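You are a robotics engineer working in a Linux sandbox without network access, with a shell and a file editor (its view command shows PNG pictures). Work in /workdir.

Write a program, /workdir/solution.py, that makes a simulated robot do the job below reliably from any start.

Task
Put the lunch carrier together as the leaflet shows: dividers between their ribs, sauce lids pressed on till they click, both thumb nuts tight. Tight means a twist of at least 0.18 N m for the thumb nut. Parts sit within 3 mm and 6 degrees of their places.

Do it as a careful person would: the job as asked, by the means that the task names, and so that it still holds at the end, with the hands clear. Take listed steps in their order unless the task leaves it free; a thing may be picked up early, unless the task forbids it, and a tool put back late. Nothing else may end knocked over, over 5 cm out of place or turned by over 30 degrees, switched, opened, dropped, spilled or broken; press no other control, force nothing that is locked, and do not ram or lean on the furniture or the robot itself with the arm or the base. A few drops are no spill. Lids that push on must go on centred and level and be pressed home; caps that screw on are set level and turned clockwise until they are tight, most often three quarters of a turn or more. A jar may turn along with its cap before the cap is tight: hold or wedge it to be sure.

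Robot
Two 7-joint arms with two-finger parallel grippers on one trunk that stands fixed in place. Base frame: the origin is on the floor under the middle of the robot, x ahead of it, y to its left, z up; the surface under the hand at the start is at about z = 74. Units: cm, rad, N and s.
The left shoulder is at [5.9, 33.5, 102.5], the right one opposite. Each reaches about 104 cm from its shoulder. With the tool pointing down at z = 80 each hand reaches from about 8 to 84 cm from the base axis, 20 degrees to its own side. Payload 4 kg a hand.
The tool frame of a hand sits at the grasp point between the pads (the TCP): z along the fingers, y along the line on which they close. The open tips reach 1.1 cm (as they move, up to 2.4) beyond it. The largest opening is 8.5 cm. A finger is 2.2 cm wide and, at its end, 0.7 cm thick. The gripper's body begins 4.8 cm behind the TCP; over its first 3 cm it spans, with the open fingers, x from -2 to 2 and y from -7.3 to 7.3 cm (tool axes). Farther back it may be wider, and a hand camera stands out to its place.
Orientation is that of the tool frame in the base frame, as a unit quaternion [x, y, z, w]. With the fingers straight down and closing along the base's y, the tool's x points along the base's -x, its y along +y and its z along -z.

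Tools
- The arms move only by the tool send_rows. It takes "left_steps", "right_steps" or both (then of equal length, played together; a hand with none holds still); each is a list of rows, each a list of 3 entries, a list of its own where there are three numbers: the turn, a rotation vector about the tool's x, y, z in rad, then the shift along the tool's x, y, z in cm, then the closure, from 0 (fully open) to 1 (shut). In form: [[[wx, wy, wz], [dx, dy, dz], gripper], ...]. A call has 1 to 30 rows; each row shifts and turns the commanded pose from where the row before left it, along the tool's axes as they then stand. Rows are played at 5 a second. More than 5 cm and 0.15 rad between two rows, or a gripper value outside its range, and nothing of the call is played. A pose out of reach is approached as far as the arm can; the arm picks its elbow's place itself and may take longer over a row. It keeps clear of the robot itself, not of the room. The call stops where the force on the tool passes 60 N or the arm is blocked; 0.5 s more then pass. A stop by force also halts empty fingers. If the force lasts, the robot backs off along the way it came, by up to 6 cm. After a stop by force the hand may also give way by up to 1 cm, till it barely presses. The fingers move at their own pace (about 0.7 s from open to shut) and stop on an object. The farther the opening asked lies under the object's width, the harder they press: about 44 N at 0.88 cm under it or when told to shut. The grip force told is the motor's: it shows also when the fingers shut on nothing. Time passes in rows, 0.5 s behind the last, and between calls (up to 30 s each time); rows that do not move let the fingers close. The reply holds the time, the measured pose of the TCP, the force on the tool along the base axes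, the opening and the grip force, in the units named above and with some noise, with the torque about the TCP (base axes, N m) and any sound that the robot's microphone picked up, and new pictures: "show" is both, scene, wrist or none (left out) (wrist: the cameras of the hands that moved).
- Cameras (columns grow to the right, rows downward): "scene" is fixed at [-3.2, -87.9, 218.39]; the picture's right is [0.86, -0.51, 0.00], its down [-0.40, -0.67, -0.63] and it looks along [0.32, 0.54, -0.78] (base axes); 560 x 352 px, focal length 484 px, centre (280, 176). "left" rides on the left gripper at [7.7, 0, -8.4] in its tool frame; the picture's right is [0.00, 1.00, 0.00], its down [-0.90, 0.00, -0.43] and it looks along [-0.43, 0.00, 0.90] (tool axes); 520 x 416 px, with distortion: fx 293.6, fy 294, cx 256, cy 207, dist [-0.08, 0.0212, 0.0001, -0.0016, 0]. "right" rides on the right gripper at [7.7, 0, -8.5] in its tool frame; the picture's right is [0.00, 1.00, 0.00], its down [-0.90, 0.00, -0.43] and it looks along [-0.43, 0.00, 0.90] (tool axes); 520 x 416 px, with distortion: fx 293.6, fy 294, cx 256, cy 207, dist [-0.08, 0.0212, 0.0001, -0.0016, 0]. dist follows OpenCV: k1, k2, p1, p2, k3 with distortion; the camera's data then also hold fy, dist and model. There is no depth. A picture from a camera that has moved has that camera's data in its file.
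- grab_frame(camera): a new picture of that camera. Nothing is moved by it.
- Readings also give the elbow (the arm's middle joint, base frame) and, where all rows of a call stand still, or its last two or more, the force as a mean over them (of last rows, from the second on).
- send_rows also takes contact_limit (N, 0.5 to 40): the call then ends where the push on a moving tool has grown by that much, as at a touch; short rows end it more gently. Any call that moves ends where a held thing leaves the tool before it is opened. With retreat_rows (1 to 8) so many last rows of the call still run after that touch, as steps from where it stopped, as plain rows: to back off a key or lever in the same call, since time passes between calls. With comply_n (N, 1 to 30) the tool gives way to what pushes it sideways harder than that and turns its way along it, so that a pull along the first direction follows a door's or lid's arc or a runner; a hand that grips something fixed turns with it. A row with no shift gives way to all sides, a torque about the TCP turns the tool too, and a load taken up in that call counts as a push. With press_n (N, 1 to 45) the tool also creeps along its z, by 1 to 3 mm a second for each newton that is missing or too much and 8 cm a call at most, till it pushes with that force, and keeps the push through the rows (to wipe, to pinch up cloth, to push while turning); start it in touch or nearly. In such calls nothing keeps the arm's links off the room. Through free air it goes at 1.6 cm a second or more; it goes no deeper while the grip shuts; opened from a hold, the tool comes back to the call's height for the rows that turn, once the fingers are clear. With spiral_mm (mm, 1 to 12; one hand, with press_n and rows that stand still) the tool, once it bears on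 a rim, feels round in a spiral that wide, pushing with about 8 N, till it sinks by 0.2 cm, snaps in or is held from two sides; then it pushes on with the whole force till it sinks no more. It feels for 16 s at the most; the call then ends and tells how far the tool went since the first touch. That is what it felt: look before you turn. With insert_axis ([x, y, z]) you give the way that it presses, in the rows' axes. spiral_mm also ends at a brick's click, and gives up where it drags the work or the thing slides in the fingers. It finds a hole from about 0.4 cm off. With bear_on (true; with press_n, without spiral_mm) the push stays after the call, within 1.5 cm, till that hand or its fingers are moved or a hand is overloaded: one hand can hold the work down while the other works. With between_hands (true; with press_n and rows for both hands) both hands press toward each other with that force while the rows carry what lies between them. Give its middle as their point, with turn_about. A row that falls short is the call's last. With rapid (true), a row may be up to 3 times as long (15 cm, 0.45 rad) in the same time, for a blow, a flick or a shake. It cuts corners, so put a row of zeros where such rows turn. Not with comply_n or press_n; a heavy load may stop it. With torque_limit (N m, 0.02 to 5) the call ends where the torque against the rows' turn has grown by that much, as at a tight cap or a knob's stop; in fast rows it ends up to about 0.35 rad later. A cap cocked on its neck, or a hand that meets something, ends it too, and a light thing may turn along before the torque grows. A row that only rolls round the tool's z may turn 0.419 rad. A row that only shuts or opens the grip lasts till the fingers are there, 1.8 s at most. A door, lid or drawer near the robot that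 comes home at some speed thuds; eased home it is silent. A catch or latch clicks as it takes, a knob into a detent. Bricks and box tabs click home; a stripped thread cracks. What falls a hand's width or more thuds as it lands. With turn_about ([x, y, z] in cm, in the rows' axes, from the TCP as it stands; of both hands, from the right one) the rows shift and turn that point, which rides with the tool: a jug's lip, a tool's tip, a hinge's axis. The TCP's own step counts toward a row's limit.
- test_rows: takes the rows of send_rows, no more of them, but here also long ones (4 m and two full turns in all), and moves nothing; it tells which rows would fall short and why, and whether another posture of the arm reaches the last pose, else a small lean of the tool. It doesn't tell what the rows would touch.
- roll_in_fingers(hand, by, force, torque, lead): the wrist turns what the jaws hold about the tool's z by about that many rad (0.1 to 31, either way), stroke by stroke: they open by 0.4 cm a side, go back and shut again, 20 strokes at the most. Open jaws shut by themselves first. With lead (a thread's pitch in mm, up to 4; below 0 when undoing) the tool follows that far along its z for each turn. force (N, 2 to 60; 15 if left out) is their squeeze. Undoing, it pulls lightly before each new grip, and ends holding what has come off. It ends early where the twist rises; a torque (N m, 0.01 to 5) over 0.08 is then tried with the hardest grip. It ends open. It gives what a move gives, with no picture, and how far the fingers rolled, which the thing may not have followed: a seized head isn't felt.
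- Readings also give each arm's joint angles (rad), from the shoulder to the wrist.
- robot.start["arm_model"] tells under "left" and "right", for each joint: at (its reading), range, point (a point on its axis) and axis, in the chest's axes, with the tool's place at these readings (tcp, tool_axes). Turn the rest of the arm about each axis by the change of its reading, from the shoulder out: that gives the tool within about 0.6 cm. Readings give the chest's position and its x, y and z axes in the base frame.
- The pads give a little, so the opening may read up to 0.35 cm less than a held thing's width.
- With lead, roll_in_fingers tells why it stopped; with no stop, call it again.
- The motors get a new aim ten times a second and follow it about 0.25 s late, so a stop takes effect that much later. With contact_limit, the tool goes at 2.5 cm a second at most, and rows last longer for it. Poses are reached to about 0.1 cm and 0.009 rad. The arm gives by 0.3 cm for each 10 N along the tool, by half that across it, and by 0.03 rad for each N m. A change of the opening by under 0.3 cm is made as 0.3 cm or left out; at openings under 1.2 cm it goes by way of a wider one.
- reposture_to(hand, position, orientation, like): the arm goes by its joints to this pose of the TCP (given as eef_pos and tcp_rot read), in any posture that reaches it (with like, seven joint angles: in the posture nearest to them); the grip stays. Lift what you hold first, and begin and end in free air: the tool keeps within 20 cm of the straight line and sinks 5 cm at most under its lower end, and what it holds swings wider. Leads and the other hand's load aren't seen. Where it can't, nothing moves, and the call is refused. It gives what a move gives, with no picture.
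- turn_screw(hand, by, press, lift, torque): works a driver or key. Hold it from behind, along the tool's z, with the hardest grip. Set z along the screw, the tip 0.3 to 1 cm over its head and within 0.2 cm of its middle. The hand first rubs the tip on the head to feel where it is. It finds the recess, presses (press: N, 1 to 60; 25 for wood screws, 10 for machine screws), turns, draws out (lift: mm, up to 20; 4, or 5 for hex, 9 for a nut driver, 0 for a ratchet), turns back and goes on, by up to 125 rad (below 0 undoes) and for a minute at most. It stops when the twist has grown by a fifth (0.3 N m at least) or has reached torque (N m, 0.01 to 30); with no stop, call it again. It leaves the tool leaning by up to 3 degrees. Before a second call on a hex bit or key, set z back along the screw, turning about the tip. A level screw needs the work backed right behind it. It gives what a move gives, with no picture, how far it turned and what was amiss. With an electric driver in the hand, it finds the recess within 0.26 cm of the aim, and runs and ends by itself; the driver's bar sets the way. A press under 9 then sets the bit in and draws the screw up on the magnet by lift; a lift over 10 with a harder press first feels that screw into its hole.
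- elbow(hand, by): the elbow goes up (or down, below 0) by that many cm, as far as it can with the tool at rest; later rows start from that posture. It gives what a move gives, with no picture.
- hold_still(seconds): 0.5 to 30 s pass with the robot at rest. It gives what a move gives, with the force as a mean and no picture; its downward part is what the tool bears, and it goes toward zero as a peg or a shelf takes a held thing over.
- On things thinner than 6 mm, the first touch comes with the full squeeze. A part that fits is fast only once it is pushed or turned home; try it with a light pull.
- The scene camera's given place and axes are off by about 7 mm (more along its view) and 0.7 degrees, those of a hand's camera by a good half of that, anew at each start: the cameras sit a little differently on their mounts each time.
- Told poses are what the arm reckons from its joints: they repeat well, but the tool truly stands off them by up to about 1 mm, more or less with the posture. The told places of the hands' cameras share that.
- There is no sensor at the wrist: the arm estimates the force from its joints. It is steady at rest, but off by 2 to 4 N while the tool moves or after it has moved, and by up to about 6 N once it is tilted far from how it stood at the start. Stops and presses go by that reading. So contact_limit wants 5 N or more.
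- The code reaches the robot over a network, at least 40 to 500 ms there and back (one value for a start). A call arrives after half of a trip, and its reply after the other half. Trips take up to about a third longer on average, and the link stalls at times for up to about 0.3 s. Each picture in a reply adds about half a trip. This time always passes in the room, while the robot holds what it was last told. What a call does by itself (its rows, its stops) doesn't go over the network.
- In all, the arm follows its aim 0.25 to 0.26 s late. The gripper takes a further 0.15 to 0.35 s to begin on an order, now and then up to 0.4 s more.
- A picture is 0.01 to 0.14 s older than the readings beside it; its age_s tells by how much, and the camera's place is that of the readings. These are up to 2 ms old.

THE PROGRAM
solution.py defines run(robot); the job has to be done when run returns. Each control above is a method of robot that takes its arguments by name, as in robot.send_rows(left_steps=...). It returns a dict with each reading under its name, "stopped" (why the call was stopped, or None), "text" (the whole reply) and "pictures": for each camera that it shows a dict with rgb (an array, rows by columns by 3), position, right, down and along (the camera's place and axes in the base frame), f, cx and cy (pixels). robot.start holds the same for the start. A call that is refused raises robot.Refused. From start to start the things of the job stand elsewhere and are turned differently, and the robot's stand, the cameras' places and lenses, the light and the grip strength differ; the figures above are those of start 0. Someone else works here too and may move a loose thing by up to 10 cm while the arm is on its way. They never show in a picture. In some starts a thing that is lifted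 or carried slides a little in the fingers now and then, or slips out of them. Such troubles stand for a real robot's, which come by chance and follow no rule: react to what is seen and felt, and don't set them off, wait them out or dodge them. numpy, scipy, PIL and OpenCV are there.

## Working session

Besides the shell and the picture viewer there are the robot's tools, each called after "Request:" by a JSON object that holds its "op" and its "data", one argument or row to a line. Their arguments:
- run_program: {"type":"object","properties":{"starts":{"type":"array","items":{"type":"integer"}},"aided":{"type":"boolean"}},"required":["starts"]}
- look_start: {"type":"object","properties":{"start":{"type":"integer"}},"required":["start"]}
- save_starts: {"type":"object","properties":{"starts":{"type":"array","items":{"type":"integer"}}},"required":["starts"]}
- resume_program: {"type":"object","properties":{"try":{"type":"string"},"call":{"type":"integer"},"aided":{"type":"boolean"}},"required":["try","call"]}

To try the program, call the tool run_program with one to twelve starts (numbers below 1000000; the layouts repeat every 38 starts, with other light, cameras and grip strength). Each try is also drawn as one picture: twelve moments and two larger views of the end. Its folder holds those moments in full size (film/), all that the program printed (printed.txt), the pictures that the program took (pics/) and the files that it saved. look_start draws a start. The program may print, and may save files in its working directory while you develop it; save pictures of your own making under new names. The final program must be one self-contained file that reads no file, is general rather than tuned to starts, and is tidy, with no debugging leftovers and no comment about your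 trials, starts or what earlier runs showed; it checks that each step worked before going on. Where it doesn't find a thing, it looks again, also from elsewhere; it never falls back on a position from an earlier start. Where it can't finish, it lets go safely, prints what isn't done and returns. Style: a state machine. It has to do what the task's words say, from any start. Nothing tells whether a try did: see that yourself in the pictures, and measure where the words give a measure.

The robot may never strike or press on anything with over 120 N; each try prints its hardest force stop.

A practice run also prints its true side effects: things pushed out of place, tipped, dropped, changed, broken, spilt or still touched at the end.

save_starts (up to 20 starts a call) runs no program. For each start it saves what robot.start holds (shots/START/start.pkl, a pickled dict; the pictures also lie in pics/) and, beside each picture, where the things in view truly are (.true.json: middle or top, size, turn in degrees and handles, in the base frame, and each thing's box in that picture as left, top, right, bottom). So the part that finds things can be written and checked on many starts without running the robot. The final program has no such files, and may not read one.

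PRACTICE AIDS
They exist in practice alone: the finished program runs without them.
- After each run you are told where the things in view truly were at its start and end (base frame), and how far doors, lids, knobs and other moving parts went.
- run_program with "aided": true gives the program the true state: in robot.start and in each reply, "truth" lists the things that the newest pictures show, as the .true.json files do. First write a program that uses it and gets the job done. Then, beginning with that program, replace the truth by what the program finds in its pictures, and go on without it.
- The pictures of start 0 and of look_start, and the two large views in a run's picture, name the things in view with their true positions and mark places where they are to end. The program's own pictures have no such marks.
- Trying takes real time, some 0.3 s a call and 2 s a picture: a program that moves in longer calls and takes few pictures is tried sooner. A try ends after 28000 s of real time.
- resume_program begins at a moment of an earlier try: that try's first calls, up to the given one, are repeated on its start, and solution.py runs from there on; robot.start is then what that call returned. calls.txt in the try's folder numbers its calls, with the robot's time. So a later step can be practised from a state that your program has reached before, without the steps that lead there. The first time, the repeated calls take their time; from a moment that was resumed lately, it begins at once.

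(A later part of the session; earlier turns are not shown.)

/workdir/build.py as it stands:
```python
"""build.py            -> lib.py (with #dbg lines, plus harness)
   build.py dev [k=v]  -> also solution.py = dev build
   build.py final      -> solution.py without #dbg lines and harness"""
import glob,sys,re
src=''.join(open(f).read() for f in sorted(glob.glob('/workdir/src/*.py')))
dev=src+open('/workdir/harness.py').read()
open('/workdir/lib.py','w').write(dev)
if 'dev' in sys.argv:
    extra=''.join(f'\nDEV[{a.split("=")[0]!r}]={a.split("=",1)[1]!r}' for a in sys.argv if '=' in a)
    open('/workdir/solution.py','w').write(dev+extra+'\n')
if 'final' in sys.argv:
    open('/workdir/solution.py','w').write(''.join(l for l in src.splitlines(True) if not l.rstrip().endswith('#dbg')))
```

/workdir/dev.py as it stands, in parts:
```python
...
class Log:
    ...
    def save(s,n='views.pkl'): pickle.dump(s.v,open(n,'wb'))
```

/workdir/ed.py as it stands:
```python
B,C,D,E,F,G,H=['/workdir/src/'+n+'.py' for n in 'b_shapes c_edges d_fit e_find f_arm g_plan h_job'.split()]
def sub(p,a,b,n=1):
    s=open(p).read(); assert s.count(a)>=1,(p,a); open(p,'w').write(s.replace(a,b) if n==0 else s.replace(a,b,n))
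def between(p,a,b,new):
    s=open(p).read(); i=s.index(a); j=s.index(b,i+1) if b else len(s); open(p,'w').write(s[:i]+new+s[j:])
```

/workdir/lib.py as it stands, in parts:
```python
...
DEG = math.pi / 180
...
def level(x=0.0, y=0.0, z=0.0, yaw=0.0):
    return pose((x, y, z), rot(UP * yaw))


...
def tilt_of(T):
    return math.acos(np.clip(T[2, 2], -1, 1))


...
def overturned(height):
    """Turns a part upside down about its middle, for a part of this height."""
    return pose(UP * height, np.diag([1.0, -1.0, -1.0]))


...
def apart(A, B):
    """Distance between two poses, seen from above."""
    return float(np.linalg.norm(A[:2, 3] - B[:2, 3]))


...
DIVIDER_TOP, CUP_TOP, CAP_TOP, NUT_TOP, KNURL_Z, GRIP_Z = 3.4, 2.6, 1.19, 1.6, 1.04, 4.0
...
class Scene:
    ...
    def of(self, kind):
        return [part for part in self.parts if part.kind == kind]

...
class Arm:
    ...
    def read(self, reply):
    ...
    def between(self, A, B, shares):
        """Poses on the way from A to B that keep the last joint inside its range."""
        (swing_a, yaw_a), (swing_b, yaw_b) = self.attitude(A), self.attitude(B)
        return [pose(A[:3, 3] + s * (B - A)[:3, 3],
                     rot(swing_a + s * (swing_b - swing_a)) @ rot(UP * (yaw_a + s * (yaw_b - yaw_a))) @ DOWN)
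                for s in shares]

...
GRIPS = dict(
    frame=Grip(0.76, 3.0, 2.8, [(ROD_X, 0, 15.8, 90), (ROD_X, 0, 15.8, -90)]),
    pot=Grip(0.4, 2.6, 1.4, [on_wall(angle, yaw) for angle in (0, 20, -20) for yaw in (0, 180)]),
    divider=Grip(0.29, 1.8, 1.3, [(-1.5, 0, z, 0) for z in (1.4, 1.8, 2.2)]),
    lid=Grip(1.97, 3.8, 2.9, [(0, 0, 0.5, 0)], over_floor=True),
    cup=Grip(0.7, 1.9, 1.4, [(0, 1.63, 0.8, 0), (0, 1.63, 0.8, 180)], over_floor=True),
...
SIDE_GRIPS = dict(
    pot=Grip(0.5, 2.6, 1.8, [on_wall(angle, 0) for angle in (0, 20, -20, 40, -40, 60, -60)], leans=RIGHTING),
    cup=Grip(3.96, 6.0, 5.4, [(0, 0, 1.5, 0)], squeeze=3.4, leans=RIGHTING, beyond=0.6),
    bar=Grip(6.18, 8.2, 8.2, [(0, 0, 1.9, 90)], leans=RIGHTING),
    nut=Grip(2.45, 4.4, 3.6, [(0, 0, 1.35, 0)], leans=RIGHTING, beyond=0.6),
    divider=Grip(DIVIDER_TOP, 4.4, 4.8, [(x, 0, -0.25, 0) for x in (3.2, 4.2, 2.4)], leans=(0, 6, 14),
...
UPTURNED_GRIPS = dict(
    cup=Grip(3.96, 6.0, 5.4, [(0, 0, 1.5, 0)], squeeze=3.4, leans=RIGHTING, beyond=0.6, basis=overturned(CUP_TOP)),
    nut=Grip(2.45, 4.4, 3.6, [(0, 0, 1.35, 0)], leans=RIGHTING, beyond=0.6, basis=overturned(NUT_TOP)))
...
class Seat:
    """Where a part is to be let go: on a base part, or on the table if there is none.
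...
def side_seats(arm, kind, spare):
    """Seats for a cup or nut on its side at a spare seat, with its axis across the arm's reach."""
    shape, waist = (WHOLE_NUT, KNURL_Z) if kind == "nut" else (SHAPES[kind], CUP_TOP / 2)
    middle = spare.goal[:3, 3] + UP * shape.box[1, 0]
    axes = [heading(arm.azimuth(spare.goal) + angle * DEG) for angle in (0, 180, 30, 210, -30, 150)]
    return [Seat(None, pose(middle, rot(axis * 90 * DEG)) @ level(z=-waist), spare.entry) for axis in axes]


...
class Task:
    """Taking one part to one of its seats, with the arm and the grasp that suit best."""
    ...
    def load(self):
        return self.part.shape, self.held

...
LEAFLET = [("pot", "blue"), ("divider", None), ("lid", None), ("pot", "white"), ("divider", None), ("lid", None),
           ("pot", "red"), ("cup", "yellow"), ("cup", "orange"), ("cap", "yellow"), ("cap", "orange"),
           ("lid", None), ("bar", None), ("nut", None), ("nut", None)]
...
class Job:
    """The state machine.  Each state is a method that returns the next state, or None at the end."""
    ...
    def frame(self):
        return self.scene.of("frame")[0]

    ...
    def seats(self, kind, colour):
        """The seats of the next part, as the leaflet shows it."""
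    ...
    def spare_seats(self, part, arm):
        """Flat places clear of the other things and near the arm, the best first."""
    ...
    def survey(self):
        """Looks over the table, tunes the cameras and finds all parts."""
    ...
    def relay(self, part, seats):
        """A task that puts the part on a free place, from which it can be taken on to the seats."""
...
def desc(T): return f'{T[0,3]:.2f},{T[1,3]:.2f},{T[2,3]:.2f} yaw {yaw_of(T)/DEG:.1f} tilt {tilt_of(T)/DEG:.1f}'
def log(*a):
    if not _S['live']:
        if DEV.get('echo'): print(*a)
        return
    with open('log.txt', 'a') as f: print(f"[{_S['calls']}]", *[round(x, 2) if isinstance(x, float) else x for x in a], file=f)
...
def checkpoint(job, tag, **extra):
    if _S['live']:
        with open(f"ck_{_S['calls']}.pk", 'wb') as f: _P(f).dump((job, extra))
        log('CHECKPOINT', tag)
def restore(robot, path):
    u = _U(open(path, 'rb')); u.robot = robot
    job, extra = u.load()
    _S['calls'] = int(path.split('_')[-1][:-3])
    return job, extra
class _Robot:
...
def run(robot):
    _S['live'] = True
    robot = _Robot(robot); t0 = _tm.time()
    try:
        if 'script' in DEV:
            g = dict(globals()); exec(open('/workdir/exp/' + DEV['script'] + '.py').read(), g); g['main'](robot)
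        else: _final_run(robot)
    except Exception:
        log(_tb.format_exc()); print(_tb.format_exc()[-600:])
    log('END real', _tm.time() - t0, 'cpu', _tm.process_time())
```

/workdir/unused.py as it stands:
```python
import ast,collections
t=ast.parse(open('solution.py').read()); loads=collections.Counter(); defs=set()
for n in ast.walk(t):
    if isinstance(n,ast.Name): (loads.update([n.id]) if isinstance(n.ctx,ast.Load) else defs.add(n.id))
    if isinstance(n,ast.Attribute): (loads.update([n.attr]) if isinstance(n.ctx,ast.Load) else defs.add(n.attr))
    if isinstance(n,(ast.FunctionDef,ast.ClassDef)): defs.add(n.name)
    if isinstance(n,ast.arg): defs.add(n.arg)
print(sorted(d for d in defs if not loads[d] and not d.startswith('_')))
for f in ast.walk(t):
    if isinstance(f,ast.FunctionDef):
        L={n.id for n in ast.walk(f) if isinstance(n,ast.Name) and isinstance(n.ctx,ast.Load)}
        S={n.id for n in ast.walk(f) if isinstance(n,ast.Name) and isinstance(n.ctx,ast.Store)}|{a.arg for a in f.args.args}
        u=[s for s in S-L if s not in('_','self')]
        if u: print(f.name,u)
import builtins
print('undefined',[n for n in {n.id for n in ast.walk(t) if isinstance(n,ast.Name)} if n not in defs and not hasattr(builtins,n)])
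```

```bash
cd /workdir && export OMP_NUM_THREADS=1 && grep -n "def lifted" -A4 src/a_base.py; cat > exp/cup.py <<'E'
import os
def plan(job, part):
    scene = job.scene; keep = GRIPS['cup']; home = part.T
    GRIPS['cup'] = SIDE_GRIPS['cup']
    try:
        arm = job.arms[0]
        for spare in job.spare_seats(part, arm):
            upside = Seat(None, spare.goal @ overturned(CUP_TOP), 1.4)
            for side in side_seats(arm, 'cup', spare):
                part.T = home; task = Task(scene, [arm], part, [side]); part.T = side.goal
                ok = task.arm and Task(scene, [arm], part, [upside]).arm; part.T = home
                if ok: return task, upside
    finally: GRIPS['cup'] = keep
def main(robot):
    start = int(os.getcwd().split('start')[-1].split('_')[0].strip('/'))
    job = Job(robot); job.survey(); scene = job.scene
    def until(state, stop):
        while state and not stop(state):
            log("STATE", state.__name__, job.task and job.task.part); checkpoint(job, state.__name__)
            try: state = state()
            except (Setback, robot.Refused) as s:
                job.setbacks += 1; log("SETBACK", s); print('setback', s)
                state = job.recover if job.setbacks < 5 else None
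        return state
    part = next(p for p in scene.of('cup') if p.colour == 'orange'); home = part.T
    job.task, upside = plan(job, part)
    until(job.fetch, lambda s: s in (job.choose, job.check))
    job.task = Task(scene, job.arms, part, [upside])
    if not job.task.arm: print('no second leg'); return
    until(job.fetch, lambda s: s in (job.choose, job.check))
    log('DROP', desc(part.T)); part.fallen = True
    LEAFLET[:] = [('cup', 'orange')]; job.frame.built = True
    Job.seats = lambda *a: [Seat(None, home, 1.4)]
    Job.fit_base = lambda *a: True
    state = until(job.recover, lambda s: s == job.choose)
    print('found', desc(part.T))
    if start % 2 and tilt_of(part.T) > 130 * DEG: part.T = part.T @ overturned(CUP_TOP)
    until(state, lambda s: s == job.carry and job.task.grip is GRIPS['cup'])
    print('end', desc(part.T), job.task.arm and job.task.arm.gap)
E
cat > /tmp/t.py <<'E'
import sys,glob,pickle,time; sys.path.insert(0,'/workdir')
import lib
from lib import *
g=dict(vars(lib)); exec(open('/workdir/exp/cup.py').read(),g)
for s in sys.argv[1:]:
    class R: Refused=Exception; start=pickle.load(open('shots/0/start.pkl','rb'))
    f=sorted(glob.glob(f'runs/035_start{s}/ck_*.pk'),key=lambda f:int(f.split('_')[-1][:-3]))[0]
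    try: job,_=lib.restore(lib._Robot(R),f)
    except Exception as e: print(s,repr(e)); continue
    for p in job.scene.parts: p.built=False
    part=next(p for p in job.scene.of('cup') if p.colour=='orange')
    t=time.time(); r=g['plan'](job,part); print(s,r and (desc(r[0].seats[0].goal),desc(r[1].goal)),time.time()-t)
E
python build.py dev script=cup; timeout 60 python /tmp/t.py 10 15
```

```text
79:def lifted(T, height):
80-    """T, moved along its own axis if it stands, and straight up if it is tipped over."""
81-    return raised(T, height) if tipped(T) else T @ level(z=height)
82-
83-
```

```bash
cd /workdir && export OMP_NUM_THREADS=1 && cat > /tmp/t.py <<'E'
import sys,glob,pickle,time; sys.path.insert(0,'/workdir')
import lib
from lib import *
s=10
class R: Refused=Exception; start=pickle.load(open('shots/0/start.pkl','rb'))
f=sorted(glob.glob(f'runs/035_start{s}/ck_*.pk'),key=lambda f:int(f.split('_')[-1][:-3]))[0]
job,_=lib.restore(lib._Robot(R),f); scene=job.scene
for p in job.scene.parts: p.built=False
part=next(p for p in job.scene.of('cup') if p.colour=='orange'); home=part.T; arm=job.arms[0]
GRIPS['cup']=SIDE_GRIPS['cup']
for spare in job.spare_seats(part, arm)[:5]:
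    print(desc(spare.goal))
    upside = Seat(None, spare.goal @ overturned(CUP_TOP), 1.4)
    for side in side_seats(arm, 'cup', spare)[:2]:
        t=time.time(); part.T = home; a = Task(scene, [arm], part, [side]).arm; part.T = side.goal
        b = Task(scene, [arm], part, [upside]).arm; c=Task(scene, [arm], part, [spare]).arm
        part.T=upside.goal; d=Task(scene, [arm], part, [side]).arm; part.T = home
        print('  ',bool(a),bool(b),bool(c),bool(d),round(time.time()-t,1))
E
timeout 30 python -u /tmp/t.py
```

```text
61.00,40.00,74.00 yaw 0.0 tilt 0.0
   True False False False 8.5
   False False False False 7.0
61.00,26.00,74.00 yaw 0.0 tilt 0.0
   True False True False 5.6
   True False False True 5.5
63.00,18.00,74.00 yaw 0.0 tilt 0.0
   True False True False 2.4
```

```bash
cd /workdir && export OMP_NUM_THREADS=1 && python - <<'E'
from ed import *
p='exp/cup.py'
between(p,'def plan(job, part):','def main(robot):','''def second(job, part, upside):
    keep = SIDE_GRIPS['cup']; SIDE_GRIPS['cup'] = UPTURNED_GRIPS['cup']
    try: return Task(job.scene, job.arms[:1], part, [upside])
    finally: SIDE_GRIPS['cup'] = keep
def plan(job, part):
    scene = job.scene; keep = GRIPS['cup']; home = part.T; arm = job.arms[0]
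    mid = job.site; job.site = level(200, 0, 74)
    GRIPS['cup'] = SIDE_GRIPS['cup']
    try:
        for spare in sorted(job.spare_seats(part, arm), key=lambda s: apart(s.goal, mid)):
            upside = Seat(None, spare.goal @ overturned(CUP_TOP), 1.4)
            for side in side_seats(arm, 'cup', spare):
                part.T = side.goal; ok = second(job, part, upside).arm; part.T = home
                task = ok and Task(scene, [arm], part, [side])
                if ok and task.arm: return task, upside
    finally: GRIPS['cup'] = keep
''')
sub(p,"job.task = Task(scene, job.arms, part, [upside])","job.task = second(job, part, upside)")
E
grep -c "def main" exp/cup.py; cat > /tmp/t.py <<'E'
import sys,glob,pickle,time; sys.path.insert(0,'/workdir')
import lib
from lib import *
g=dict(vars(lib)); exec(open('/workdir/exp/cup.py').read(),g)
for s in sys.argv[1:]:
    class R: Refused=Exception; start=pickle.load(open('shots/0/start.pkl','rb'))
    f=sorted(glob.glob(f'runs/035_start{s}/ck_*.pk'),key=lambda f:int(f.split('_')[-1][:-3]))[0]
    job,_=lib.restore(lib._Robot(R),f)
    for p in job.scene.parts: p.built=False
    part=next(p for p in job.scene.of('cup') if p.colour=='orange')
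    t=time.time(); r=g['plan'](job,part); print(s,r and (desc(r[0].seats[0].goal),desc(r[1].goal)),time.time()-t)
    part.T=r[1].goal; t=time.time(); k=job.relay(part,[]); print(s,'back',k and (k.arm.name,desc(k.seats[0].goal)),time.time()-t)
E
timeout 50 python -u /tmp/t.py 10 & timeout 50 python -u /tmp/t.py 15; wait
```

```text
1
15 ('50.63,10.14,75.97 yaw -29.1 tilt 90.0', '50.00,9.00,76.60 yaw 0.0 tilt 180.0') 0.9057059288024902
10 ('51.62,10.14,75.97 yaw -28.5 tilt 90.0', '51.00,9.00,76.60 yaw 0.0 tilt 180.0') 1.2912085056304932
15 back ('left', '50.63,10.14,75.97 yaw -29.1 tilt 90.0') 0.8397753238677979
10 back ('left', '51.62,10.14,75.97 yaw -28.5 tilt 90.0') 1.019972562789917
```

Request:
{"op": "run_program", "data": {
  "starts": [10,15,28,31],
  "aided": true
}}

```text
start 10: the program ran to its end; ended at 301 s after 126 calls; force stops 0; side effects: vianda cup1 is still touched; picture: runs/038_start10/film.png
truly, at the start (base frame, cm): lunch carrier frame middle [70.3, 9.1, 83.8], turned -127.0 degrees; blue enamel pot middle [71.0, 29.5, 77.5], turned -45.0 degrees; steel pot lid middle [72.7, -10.5, 75.6], turned -90.0 degrees; pot divider middle [62.2, -25.0, 76.5], turned -90.0 degrees; white enamel pot middle [52.1, 47.5, 77.5], turned 70.0 degrees; steel pot lid middle [72.7, -25.0, 75.6], turned -90.0 degrees; pot divider middle [56.7, -25.0, 76.5], turned -90.0 degrees; red enamel pot middle [71.0, 44.2, 77.5], turned -45.0 degrees; steel pot lid middle [58.9, -10.5, 75.6], turned -90.0 degrees; yellow sauce cup middle [58.2, 33.0, 76.1], turned -90.0 degrees; orange sauce cup middle [58.2, 25.8, 76.1], turned -90.0 degrees; handle bar middle [48.9, -12.0, 77.2], turned -90.0 degrees; yellow sauce lid middle [50.7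, 25.8, 75.4], turned 180.0 degrees; thumb nut middle [51.7, -25.1, 75.6], turned 139.0 degrees; orange sauce lid middle [50.7, 33.0, 75.4], turned 180.0 degrees; thumb nut middle [49.9, -31.9, 75.6], turned -134.0 degrees
truly, at the end (base frame, cm): lunch carrier frame middle [70.3, 9.1, 83.8], turned -127.0 degrees; blue enamel pot middle [71.0, 29.5, 77.5], turned -45.0 degrees; steel pot lid middle [72.7, -10.5, 75.6], turned -90.0 degrees; pot divider middle [62.2, -25.0, 76.5], turned -90.0 degrees; white enamel pot middle [52.1, 47.5, 77.5], turned 70.0 degrees; steel pot lid middle [72.7, -25.0, 75.6], turned -90.0 degrees; pot divider middle [56.7, -25.0, 76.5], turned -90.0 degrees; red enamel pot middle [71.0, 44.2, 77.5], turned -45.0 degrees; steel pot lid middle [58.9, -10.5, 75.6], turned -90.0 degrees; yellow sauce cup middle [58.2, 33.0, 76.1], turned -90.0 degrees; orange sauce cup middle [52.0, 8.0, 78.8], turned -159.0 degrees; handle bar middle [48.9, -12.0, 77.2], turned -90.0 degrees; yellow sauce lid middle [50.7, 25.8, 75.4], turned 180.0 degrees; thumb nut middle [51.7, -25.1, 75.6], turned 139.0 degrees; orange sauce lid middle [50.7, 33.0, 75.4], turned 180.0 degrees; thumb nut middle [49.9, -31.9, 75.6], turned -134.0 degrees
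found 52.03,6.94,76.53 yaw -0.0 tilt 178.9
end 52.04,8.08,77.49 yaw -90.2 tilt 1.4 0.65

start 15: the program ran to its end; ended at 343 s after 142 calls; force stops 0; side effects: vianda cup1 is still touched; picture: runs/038_start15/film.png
truly, at the start (base frame, cm): lunch carrier frame middle [68.8, 9.8, 83.8], turned 180.0 degrees; blue enamel pot middle [69.9, 29.7, 77.5], turned -47.0 degrees; steel pot lid middle [72.7, -10.5, 75.6], turned -90.0 degrees; pot divider middle [62.2, -25.0, 76.5], turned -90.0 degrees; white enamel pot middle [49.5, 46.4, 77.5], turned 5.0 degrees; steel pot lid middle [72.7, -25.0, 75.6], turned -90.0 degrees; pot divider middle [56.7, -25.0, 76.5], turned -90.0 degrees; red enamel pot middle [70.3, 44.4, 77.5], turned -47.0 degrees; steel pot lid middle [58.9, -10.5, 75.6], turned -90.0 degrees; yellow sauce cup middle [57.2, 33.6, 76.1], turned -92.0 degrees; orange sauce cup middle [57.0, 26.4, 76.1], turned -92.0 degrees; handle bar middle [56.9, -37.3, 76.4], turned -167.0 degrees; yellow sauce lid middle [49.5, 26.6, 75.4], turned 178.0 degrees; thumb nut middle [51.4, -24.7, 75.6], turned 126.0 degrees; orange sauce lid middle [49.7, 33.8, 75.4], turned 178.0 degrees; thumb nut middle [49.7, -30.3, 75.6], turned 180.0 degrees
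truly, at the end (base frame, cm): lunch carrier frame middle [69.2, 9.8, 83.8], turned 180.0 degrees; blue enamel pot middle [69.9, 29.7, 77.5], turned -47.0 degrees; steel pot lid middle [72.7, -10.5, 75.6], turned -90.0 degrees; pot divider middle [62.2, -25.0, 76.5], turned -90.0 degrees; white enamel pot middle [49.5, 46.4, 77.5], turned 5.0 degrees; steel pot lid middle [72.7, -25.0, 75.6], turned -90.0 degrees; pot divider middle [56.7, -25.0, 76.5], turned -90.0 degrees; red enamel pot middle [70.3, 44.4, 77.5], turned -47.0 degrees; steel pot lid middle [58.9, -10.5, 75.6], turned -90.0 degrees; yellow sauce cup middle [57.2, 33.6, 76.1], turned -92.0 degrees; orange sauce cup middle [54.0, 10.0, 78.8], turned 52.0 degrees; handle bar middle [56.9, -37.3, 76.4], turned -167.0 degrees; yellow sauce lid middle [49.5, 26.6, 75.4], turned 178.0 degrees; thumb nut middle [51.4, -24.7, 75.6], turned 126.0 degrees; orange sauce lid middle [49.7, 33.8, 75.4], turned 178.0 degrees; thumb nut middle [49.7, -30.3, 75.6], turned 180.0 degrees
found 53.04,8.85,76.51 yaw 0.0 tilt 179.1
setback the fingers met something
end 54.02,9.98,77.48 yaw 150.0 tilt 1.3 0.64

start 28: the program ran to its end; ended at 317 s after 127 calls; force stops 0; side effects: vianda cup1 is still touched; picture: runs/038_start28/film.png
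truly, at the start (base frame, cm): lunch carrier frame middle [60.8, 8.7, 83.8], turned 45.0 degrees; blue enamel pot middle [71.0, 29.5, 77.5], turned -45.0 degrees; steel pot lid middle [72.7, -10.5, 75.6], turned -90.0 degrees; pot divider middle [62.2, -25.0, 76.5], turned -90.0 degrees; white enamel pot middle [53.2, 47.5, 77.5], turned -78.0 degrees; steel pot lid middle [72.7, -25.0, 75.6], turned -90.0 degrees; pot divider middle [56.7, -25.0, 76.5], turned -90.0 degrees; red enamel pot middle [71.0, 44.2, 77.5], turned -45.0 degrees; steel pot lid middle [58.3, -12.0, 75.6], turned -11.0 degrees; yellow sauce cup middle [58.2, 33.0, 76.1], turned -90.0 degrees; orange sauce cup middle [58.2, 25.8, 76.1], turned -90.0 degrees; handle bar middle [48.9, -12.0, 77.2], turned -90.0 degrees; yellow sauce lid middle [50.7, 25.8, 75.4], turned 180.0 degrees; thumb nut middle [49.7, -24.5, 75.6], turned 180.0 degrees; orange sauce lid middle [50.7, 33.0, 75.4], turned 180.0 degrees; thumb nut middle [51.6, -32.1, 75.6], turned -2.0 degrees
truly, at the end (base frame, cm): lunch carrier frame middle [60.8, 8.7, 83.8], turned 45.0 degrees; blue enamel pot middle [71.0, 29.5, 77.5], turned -45.0 degrees; steel pot lid middle [72.7, -10.5, 75.6], turned -90.0 degrees; pot divider middle [62.2, -25.0, 76.5], turned -90.0 degrees; white enamel pot middle [53.2, 47.5, 77.5], turned -78.0 degrees; steel pot lid middle [72.7, -25.0, 75.6], turned -90.0 degrees; pot divider middle [56.7, -25.0, 76.5], turned -90.0 degrees; red enamel pot middle [71.0, 44.2, 77.5], turned -45.0 degrees; steel pot lid middle [58.3, -12.0, 75.6], turned -11.0 degrees; yellow sauce cup middle [58.2, 33.0, 76.1], turned -90.0 degrees; orange sauce cup middle [49.0, 14.1, 78.8], turned 89.0 degrees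; handle bar middle [48.9, -12.0, 77.2], turned -90.0 degrees; yellow sauce lid middle [50.7, 25.8, 75.4], turned 180.0 degrees; thumb nut middle [49.7, -24.5, 75.6], turned 180.0 degrees; orange sauce lid middle [50.7, 33.0, 75.4], turned 180.0 degrees; thumb nut middle [51.6, -32.1, 75.6], turned -2.0 degrees
found 49.02,5.89,76.45 yaw -3.0 tilt 179.0
end 48.99,14.03,77.48 yaw 119.4 tilt 1.2 0.59

start 31: the program ran to its end; ended at 353 s after 150 calls; force stops 0; side effects: vianda cup1 is still touched; picture: runs/038_start31/film.png
truly, at the start (base frame, cm): lunch carrier frame middle [61.6, 2.4, 83.8], turned -10.0 degrees; blue enamel pot middle [71.0, 24.5, 77.5], turned -45.0 degrees; steel pot lid middle [74.7, -14.4, 75.6], turned -125.0 degrees; pot divider middle [64.1, -31.0, 76.5], turned -85.0 degrees; white enamel pot middle [47.5, 44.7, 77.5], turned -59.0 degrees; steel pot lid middle [74.6, -30.2, 75.6], turned -85.0 degrees; pot divider middle [58.6, -31.5, 76.5], turned -85.0 degrees; red enamel pot middle [71.0, 39.2, 77.5], turned -45.0 degrees; steel pot lid middle [59.6, -16.8, 75.6], turned -85.0 degrees; yellow sauce cup middle [58.2, 28.0, 76.1], turned -90.0 degrees; orange sauce cup middle [58.2, 20.8, 76.1], turned -90.0 degrees; handle bar middle [49.8, -19.1, 77.2], turned -85.0 degrees; yellow sauce lid middle [50.7, 20.8, 75.4], turned 180.0 degrees; thumb nut middle [51.6, -31.5, 75.6], turned -175.0 degrees; orange sauce lid middle [50.7, 28.0, 75.4], turned 180.0 degrees; thumb nut middle [52.1, -37.3, 75.6], turned -175.0 degrees
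truly, at the end (base frame, cm): lunch carrier frame middle [61.6, 2.4, 83.8], turned -10.0 degrees; blue enamel pot middle [71.0, 24.5, 77.5], turned -45.0 degrees; steel pot lid middle [74.7, -14.4, 75.6], turned -125.0 degrees; pot divider middle [64.1, -31.0, 76.5], turned -85.0 degrees; white enamel pot middle [47.5, 44.7, 77.5], turned -59.0 degrees; steel pot lid middle [74.6, -30.2, 75.6], turned -85.0 degrees; pot divider middle [58.6, -31.5, 76.5], turned -85.0 degrees; red enamel pot middle [71.0, 39.2, 77.5], turned -45.0 degrees; steel pot lid middle [59.6, -16.8, 75.6], turned -85.0 degrees; orange sauce cup middle [50.0, -2.9, 78.8], turned -51.0 degrees; handle bar middle [49.8, -19.1, 77.2], turned -85.0 degrees; yellow sauce lid middle [50.7, 20.8, 75.4], turned 180.0 degrees; thumb nut middle [51.6, -31.5, 75.6], turned -175.0 degrees; thumb nut middle [52.1, -37.3, 75.6], turned -175.0 degrees; pot lid board middle [64.0, -24.0, 75.1], turned -85.0 degrees; enamel pot board middle [62.7, 32.0, 74.4], turned -90.0 degrees
found 49.02,0.95,76.44 yaw -3.0 tilt 179.6
setback the fingers met something
end 50.03,-2.88,77.50 yaw 30.4 tilt 1.0 0.6
```

```bash
cd /workdir && export OMP_NUM_THREADS=1 && python build.py final && python unused.py; awk 'length>120' solution.py | wc -l; grep -n "dbg\|truth\|log(\|open(" solution.py | head; python -c "import solution; print('ok')"; cp -r src src_039; cp solution.py solution_039.py; diff solution_036.py solution.py
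```

```text
['layer']
__init__ ['layer']
undefined ['setback', 'math', 'Rotation', 'itertools', 'cv2', 'np']
0
ok
837a838
>         self.upturned = False  # felt to stand upside down
1336,1337c1337,1340
< # A nut that lies upside down is laid on its side first.
< UPTURNED_GRIP = Grip(2.45, 4.4, 3.6, [(0, 0, 1.35, 0)], leans=RIGHTING, beyond=0.6, basis=overturned(NUT_TOP))
---
> # A cup or nut that lies upside down is laid on its side first.
> UPTURNED_GRIPS = dict(
>     cup=Grip(3.96, 6.0, 5.4, [(0, 0, 1.5, 0)], squeeze=3.4, leans=RIGHTING, beyond=0.6, basis=overturned(CUP_TOP)),
>     nut=Grip(2.45, 4.4, 3.6, [(0, 0, 1.35, 0)], leans=RIGHTING, beyond=0.6, basis=overturned(NUT_TOP)))
1345,1346c1348,1349
<     if part.kind == "nut" and tilt_of(part.T) > 130 * DEG:
<         return UPTURNED_GRIP
---
>     if part.kind in UPTURNED_GRIPS and tilt_of(part.T) > 130 * DEG:
>         return UPTURNED_GRIPS[part.kind]
1380,1382c1383,1386
< def side_seats(arm, spare):
<     """Seats for a nut on its side at a spare seat, with its axis across the arm's reach."""
<     middle = spare.goal[:3, 3] + UP * WHOLE_NUT.box[1, 0]
---
> def side_seats(arm, kind, spare):
>     """Seats for a cup or nut on its side at a spare seat, with its axis across the arm's reach."""
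>     shape, waist = (WHOLE_NUT, KNURL_Z) if kind == "nut" else (SHAPES[kind], CUP_TOP / 2)
>     middle = spare.goal[:3, 3] + UP * shape.box[1, 0]
1384c1388
<     return [Seat(None, pose(middle, rot(axis * 90 * DEG)) @ level(z=-KNURL_Z), spare.entry) for axis in axes]
---
>     return [Seat(None, pose(middle, rot(axis * 90 * DEG)) @ level(z=-waist), spare.entry) for axis in axes]
1843,1844c1847,1848
<             if grip_for(part) is UPTURNED_GRIP:
<                 legs = [(side, [spare]) for spare, _ in legs for side in side_seats(arm, spare)]
---
>             if grip_for(part) in UPTURNED_GRIPS.values():
>                 legs = [(side, [spare]) for spare, _ in legs for side in side_seats(arm, part.kind, spare)]
1894a1899
>             part.upturned = task.grip is GRIPS["cup"] and part.fallen and arm.tool[2, 3] > tool[2, 3] + 1
1902c1907
<         task.gripped, arm.heard, part.clicked = task.held, "", False
---
>         task.gripped, arm.heard, part.clicked, part.upturned = task.held, "", False, False
2182a2188,2189
>                 if part.upturned and not tipped(part.T):
>                     part.T = part.T @ overturned(CUP_TOP)
```

Request:
{"op": "run_program", "data": {
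  "starts": [223,224,225,226],
  "aided": false
}}

```text
start 223: the program ran to its end; ended at 1567 s after 617 calls; force stops 0; side effects: none; picture: runs/039_start223/film.png
truly, at the start (base frame, cm): lunch carrier frame middle [70.7, -1.1, 83.8], turned 154.0 degrees; blue enamel pot middle [71.0, 19.5, 77.5], turned -45.0 degrees; steel pot lid middle [73.2, -21.6, 75.6], turned -91.0 degrees; pot divider middle [62.5, -36.0, 76.5], turned -91.0 degrees; white enamel pot middle [48.6, 38.0, 77.5], turned 93.0 degrees; steel pot lid middle [71.7, -36.7, 75.6], turned -165.0 degrees; pot divider middle [57.0, -35.9, 76.5], turned -91.0 degrees; red enamel pot middle [71.0, 34.2, 77.5], turned -45.0 degrees; steel pot lid middle [59.4, -21.4, 75.6], turned -91.0 degrees; yellow sauce cup middle [58.2, 23.0, 76.1], turned -90.0 degrees; orange sauce cup middle [52.8, -7.2, 75.3], turned -102.0 degrees; handle bar middle [49.3, -22.8, 77.2], turned -91.0 degrees; yellow sauce lid middle [49.5, 15.3, 75.4], turned -103.0 degrees; thumb nut middle [50.0, -35.4, 75.6], turned 179.0 degrees; orange sauce lid middle [50.7, 23.0, 75.4], turned 180.0 degrees; thumb nut middle [48.5, -40.7, 75.6], turned 37.0 degrees
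truly, at the end (base frame, cm): lunch carrier frame middle [57.8, -0.2, 83.8], turned 130.0 degrees; blue enamel pot middle [57.8, -0.2, 77.2], turned -50.0 degrees; steel pot lid middle [57.8, -0.1, 90.9], turned -79.0 degrees; white enamel pot middle [57.8, -0.2, 83.0], turned 129.0 degrees; steel pot lid middle [57.8, -0.2, 85.2], turned -147.0 degrees; red enamel pot middle [57.8, -0.1, 88.7], turned -51.0 degrees; steel pot lid middle [57.8, -0.2, 79.4], turned -93.0 degrees; yellow sauce cup middle [59.4, -2.0, 87.7], turned -81.0 degrees; orange sauce cup middle [56.3, 1.7, 87.7], turned -32.0 degrees; handle bar middle [57.7, -0.1, 94.1], turned -51.0 degrees; yellow sauce lid middle [59.4, -2.0, 89.2], turned -52.0 degrees; thumb nut middle [53.6, 4.9, 92.9], turned -167.0 degrees; orange sauce lid middle [56.3, 1.7, 89.1], turned -19.0 degrees; thumb nut middle [62.0, -5.3, 92.9], turned -109.0 degrees; pot lid board middle [63.1, -29.0, 75.1], turned -91.0 degrees; enamel pot board middle [62.7, 27.0, 74.4], turned -90.0 degrees
Setback with the orange cap: it slipped out of the fingers
Setback with the orange cap: it slipped out of the fingers
The right nut bears a twist of 0.43 N m.
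The left nut bears a twist of 0.43 N m.
The right nut bears a twist of 0.43 N m.
The lunch carrier is put together.

start 224: the program ran to its end; ended at 451 s after 204 calls; force stops 0; side effects: none; picture: runs/039_start224/film.png
truly, at the start (base frame, cm): lunch carrier frame middle [73.5, 8.9, 83.8], turned -124.0 degrees; blue enamel pot middle [76.0, 29.5, 77.5], turned -45.0 degrees; steel pot lid middle [77.7, -10.5, 75.6], turned -90.0 degrees; pot divider middle [67.2, -25.0, 76.5], turned -90.0 degrees; white enamel pot middle [55.8, 53.0, 77.5], turned -142.0 degrees; steel pot lid middle [77.7, -25.0, 75.6], turned -90.0 degrees; pot divider middle [61.7, -25.0, 76.5], turned -90.0 degrees; red enamel pot middle [76.0, 44.2, 77.5], turned -45.0 degrees; steel pot lid middle [62.1, -10.9, 75.6], turned -105.0 degrees; yellow sauce cup middle [61.9, 38.3, 76.1], turned 5.0 degrees; orange sauce cup middle [56.4, 5.6, 75.3], turned -124.0 degrees; handle bar middle [67.9, -37.3, 76.4], turned 6.0 degrees; yellow sauce lid middle [55.7, 25.8, 75.4], turned 180.0 degrees; thumb nut middle [54.7, -24.5, 75.6], turned 180.0 degrees; orange sauce lid middle [55.7, 33.0, 75.4], turned 180.0 degrees; thumb nut middle [54.7, -30.3, 75.6], turned 180.0 degrees
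truly, at the end (base frame, cm): lunch carrier frame middle [54.9, 4.8, 83.8], turned -45.0 degrees; blue enamel pot middle [54.8, 4.8, 77.2], turned -46.0 degrees; steel pot lid middle [77.7, -10.5, 75.6], turned -90.0 degrees; pot divider middle [67.2, -25.0, 76.5], turned -90.0 degrees; white enamel pot middle [55.8, 53.0, 77.5], turned -142.0 degrees; steel pot lid middle [77.7, -25.0, 75.6], turned -90.0 degrees; pot divider middle [54.8, 4.7, 76.6], turned -46.0 degrees; red enamel pot middle [76.0, 44.2, 77.5], turned -45.0 degrees; steel pot lid middle [62.1, -10.9, 75.6], turned -105.0 degrees; yellow sauce cup middle [61.9, 38.3, 76.1], turned 5.0 degrees; orange sauce cup middle [64.1, 28.9, 76.1], turned -117.0 degrees; handle bar middle [67.9, -37.3, 76.4], turned 6.0 degrees; yellow sauce lid middle [55.7, 25.8, 75.4], turned 180.0 degrees; thumb nut middle [54.7, -24.5, 75.6], turned 180.0 degrees; orange sauce lid middle [55.7, 33.0, 75.4], turned 180.0 degrees; thumb nut middle [54.7, -30.3, 75.6], turned 180.0 degrees
Setback with the divider: it has moved in the fingers
Setback with the divider: it has moved in the fingers
Setback with the divider: it has moved in the fingers
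Setback with the divider: it has moved in the fingers
Setback with the divider: it has moved in the fingers
Setback with the divider: it has moved in the fingers
Setback with the divider: it has moved in the fingers
Setback with the divider: it has moved in the fingers
Setback with the divider: it has moved in the fingers
Setback with the divider: it has moved in the fingers
Setback with the divider: it has moved in the fingers
Setback with the divider: it has moved in the fingers
Not done: divider, lid, white pot, divider, lid, red pot, yellow cup, orange cup, yellow cap, orange cap, lid, bar, nut, nut, tightening the nuts

start 225: the program ran to its end; ended at 1595 s after 668 calls; force stops 0; side effects: none; picture: runs/039_start225/film.png
truly, at the start (base frame, cm): lunch carrier frame middle [70.0, 19.7, 83.8], turned -86.0 degrees; blue enamel pot middle [75.3, 40.3, 77.5], turned -45.0 degrees; steel pot lid middle [80.7, -2.4, 75.6], turned -91.0 degrees; pot divider middle [69.9, -16.7, 76.5], turned -91.0 degrees; white enamel pot middle [51.9, 62.3, 77.5], turned -115.0 degrees; steel pot lid middle [79.0, -15.6, 75.6], turned -179.0 degrees; pot divider middle [64.4, -16.5, 76.5], turned -91.0 degrees; red enamel pot middle [75.2, 55.0, 77.5], turned -45.0 degrees; steel pot lid middle [66.9, -2.1, 75.6], turned -91.0 degrees; yellow sauce cup middle [62.5, 43.7, 76.1], turned -90.0 degrees; orange sauce cup middle [60.4, 34.0, 76.1], turned 118.0 degrees; handle bar middle [56.9, -3.4, 77.2], turned -91.0 degrees; yellow sauce lid middle [53.6, 35.9, 75.4], turned -18.0 degrees; thumb nut middle [56.7, -14.0, 75.6], turned -102.0 degrees; orange sauce lid middle [55.0, 43.6, 75.4], turned -180.0 degrees; thumb nut middle [57.6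, -20.8, 75.6], turned 130.0 degrees
truly, at the end (base frame, cm): lunch carrier frame middle [54.0, 14.0, 83.8], turned -46.0 degrees; blue enamel pot middle [54.1, 14.0, 77.2], turned -46.0 degrees; steel pot lid middle [54.1, 14.2, 90.9], turned -104.0 degrees; white enamel pot middle [54.0, 14.1, 83.0], turned -46.0 degrees; steel pot lid middle [54.1, 14.1, 85.2], turned 150.0 degrees; red enamel pot middle [54.0, 14.1, 88.7], turned -46.0 degrees; steel pot lid middle [54.1, 14.1, 79.4], turned -78.0 degrees; handle bar middle [54.0, 14.0, 94.1], turned -47.0 degrees; thumb nut middle [58.6, 9.3, 92.9], turned 169.0 degrees; thumb nut middle [49.5, 18.8, 92.9], turned -6.0 degrees; enamel pot board middle [67.0, 47.7, 74.4], turned -90.0 degrees
The right nut bears a twist of 0.43 N m.
The left nut bears a twist of 0.38 N m.
The right nut bears a twist of 0.35 N m.
The lunch carrier is put together.

start 226: the program ran to its end; ended at 836 s after 351 calls; force stops 0; side effects: none; picture: runs/039_start226/film.png
truly, at the start (base frame, cm): lunch carrier frame middle [66.3, 1.6, 83.8], turned -82.0 degrees; blue enamel pot middle [70.4, 24.6, 77.5], turned -45.0 degrees; steel pot lid middle [72.5, -16.5, 75.6], turned -90.0 degrees; pot divider middle [62.1, -31.1, 76.5], turned -90.0 degrees; white enamel pot middle [48.8, 42.8, 77.5], turned -148.0 degrees; steel pot lid middle [72.6, -31.0, 75.6], turned -90.0 degrees; pot divider middle [56.6, -31.1, 76.5], turned -90.0 degrees; red enamel pot middle [70.4, 39.3, 77.5], turned -45.0 degrees; steel pot lid middle [58.7, -16.6, 75.6], turned -90.0 degrees; yellow sauce cup middle [56.4, 28.6, 76.1], turned -97.0 degrees; orange sauce cup middle [51.7, 2.9, 75.3], turned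 -76.0 degrees; handle bar middle [47.0, -16.8, 77.2], turned -108.0 degrees; yellow sauce lid middle [50.0, 20.9, 75.4], turned 180.0 degrees; thumb nut middle [49.6, -30.7, 75.6], turned -180.0 degrees; orange sauce lid middle [50.1, 28.1, 75.4], turned 180.0 degrees; thumb nut middle [49.6, -36.5, 75.6], turned -180.0 degrees
truly, at the end (base frame, cm): lunch carrier frame middle [54.0, 2.8, 83.8], turned -45.0 degrees; blue enamel pot middle [54.1, 2.7, 77.2], turned -45.0 degrees; steel pot lid middle [72.5, -16.5, 75.6], turned -90.0 degrees; white enamel pot middle [54.1, 2.8, 83.0], turned -45.0 degrees; steel pot lid middle [72.5, -31.0, 75.6], turned -90.0 degrees; red enamel pot middle [70.4, 39.3, 77.5], turned -45.0 degrees; steel pot lid middle [54.1, 2.7, 79.4], turned -90.0 degrees; yellow sauce cup middle [56.4, 28.6, 76.1], turned -97.0 degrees; orange sauce cup middle [58.9, 20.9, 76.1], turned -64.0 degrees; handle bar middle [47.0, -16.8, 77.2], turned -108.0 degrees; yellow sauce lid middle [50.1, 20.9, 75.4], turned 180.0 degrees; thumb nut middle [49.5, -30.7, 75.6], turned -180.0 degrees; orange sauce lid middle [50.1, 28.1, 75.4], turned 180.0 degrees; thumb nut middle [49.6, -36.5, 75.6], turned -180.0 degrees; enamel pot board middle [62.1, 32.1, 74.4], turned -90.0 degrees; pot lid board middle [62.5, -24.1, 75.1], turned -90.0 degrees
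Setback with the divider: it slipped out of the fingers
Setback with the divider: the other hand met something
Setback with the divider: the other hand did not close on it
Setback with the divider: the other hand did not close on it
Setback with the divider: the other hand did not close on it
Setback with the divider: the other hand did not close on it
Setback with the divider: the other hand did not close on it
Setback with the divider: the other hand did not close on it
Setback with the divider: the other hand met something
Setback with the divider: the other hand met something
Setback with the divider: the other hand met something
Setback with the divider: the other hand met something
Not done: divider, lid, red pot, yellow cup, orange cup, yellow cap, orange cap, lid, bar, nut, nut, tightening the nuts
```

```bash
cd /workdir && python - <<'E'
from PIL import Image, ImageDraw
import glob
W=Image.new('RGB',(4*390,3*312))
a=sorted(glob.glob('runs/039_start224/pics/*.png')); b=sorted(glob.glob('runs/039_start226/pics/*.png'))
sel=[a[i] for i in (-17,-16,-15,-14,-13,-12,-8,-1)]+[b[i] for i in (-12,-11,-9,-1)]
for i,f in enumerate(sel):
    c=Image.open(f).resize((390,312),Image.LANCZOS)
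    ImageDraw.Draw(c).text((4,4),f[9:],fill='yellow')
    W.paste(c,((i%4)*390,(i//4)*312))
W.save('/tmp/m.png')
E
grep -n "def find_held_divider" -B2 -A48 src/e_find.py
```

```text
(no output)
```

View /tmp/m.png

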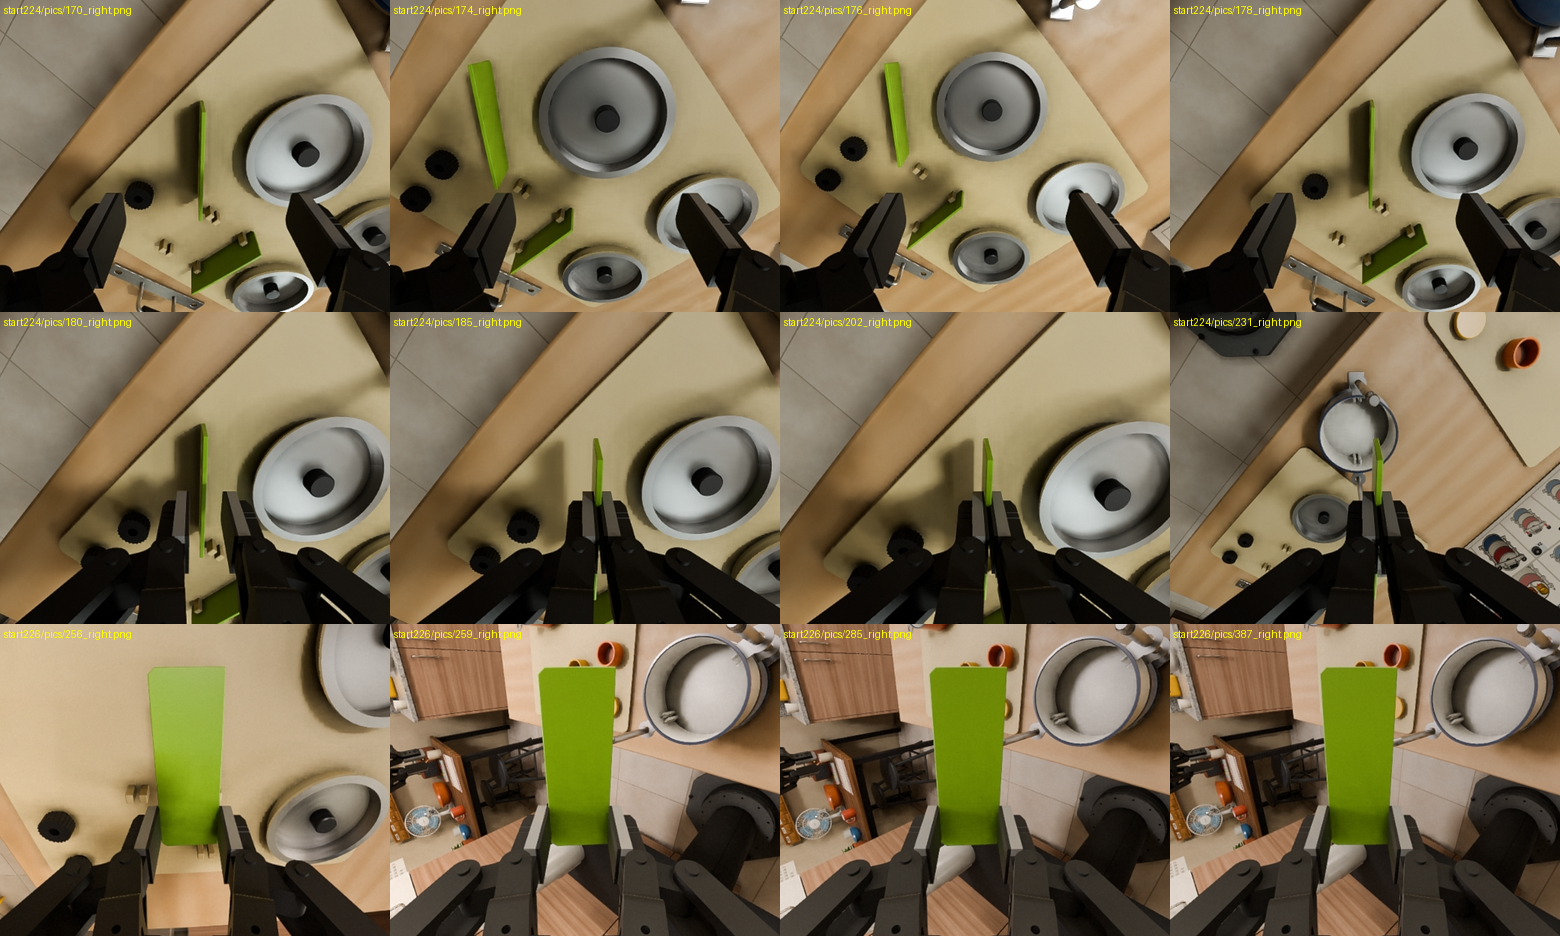

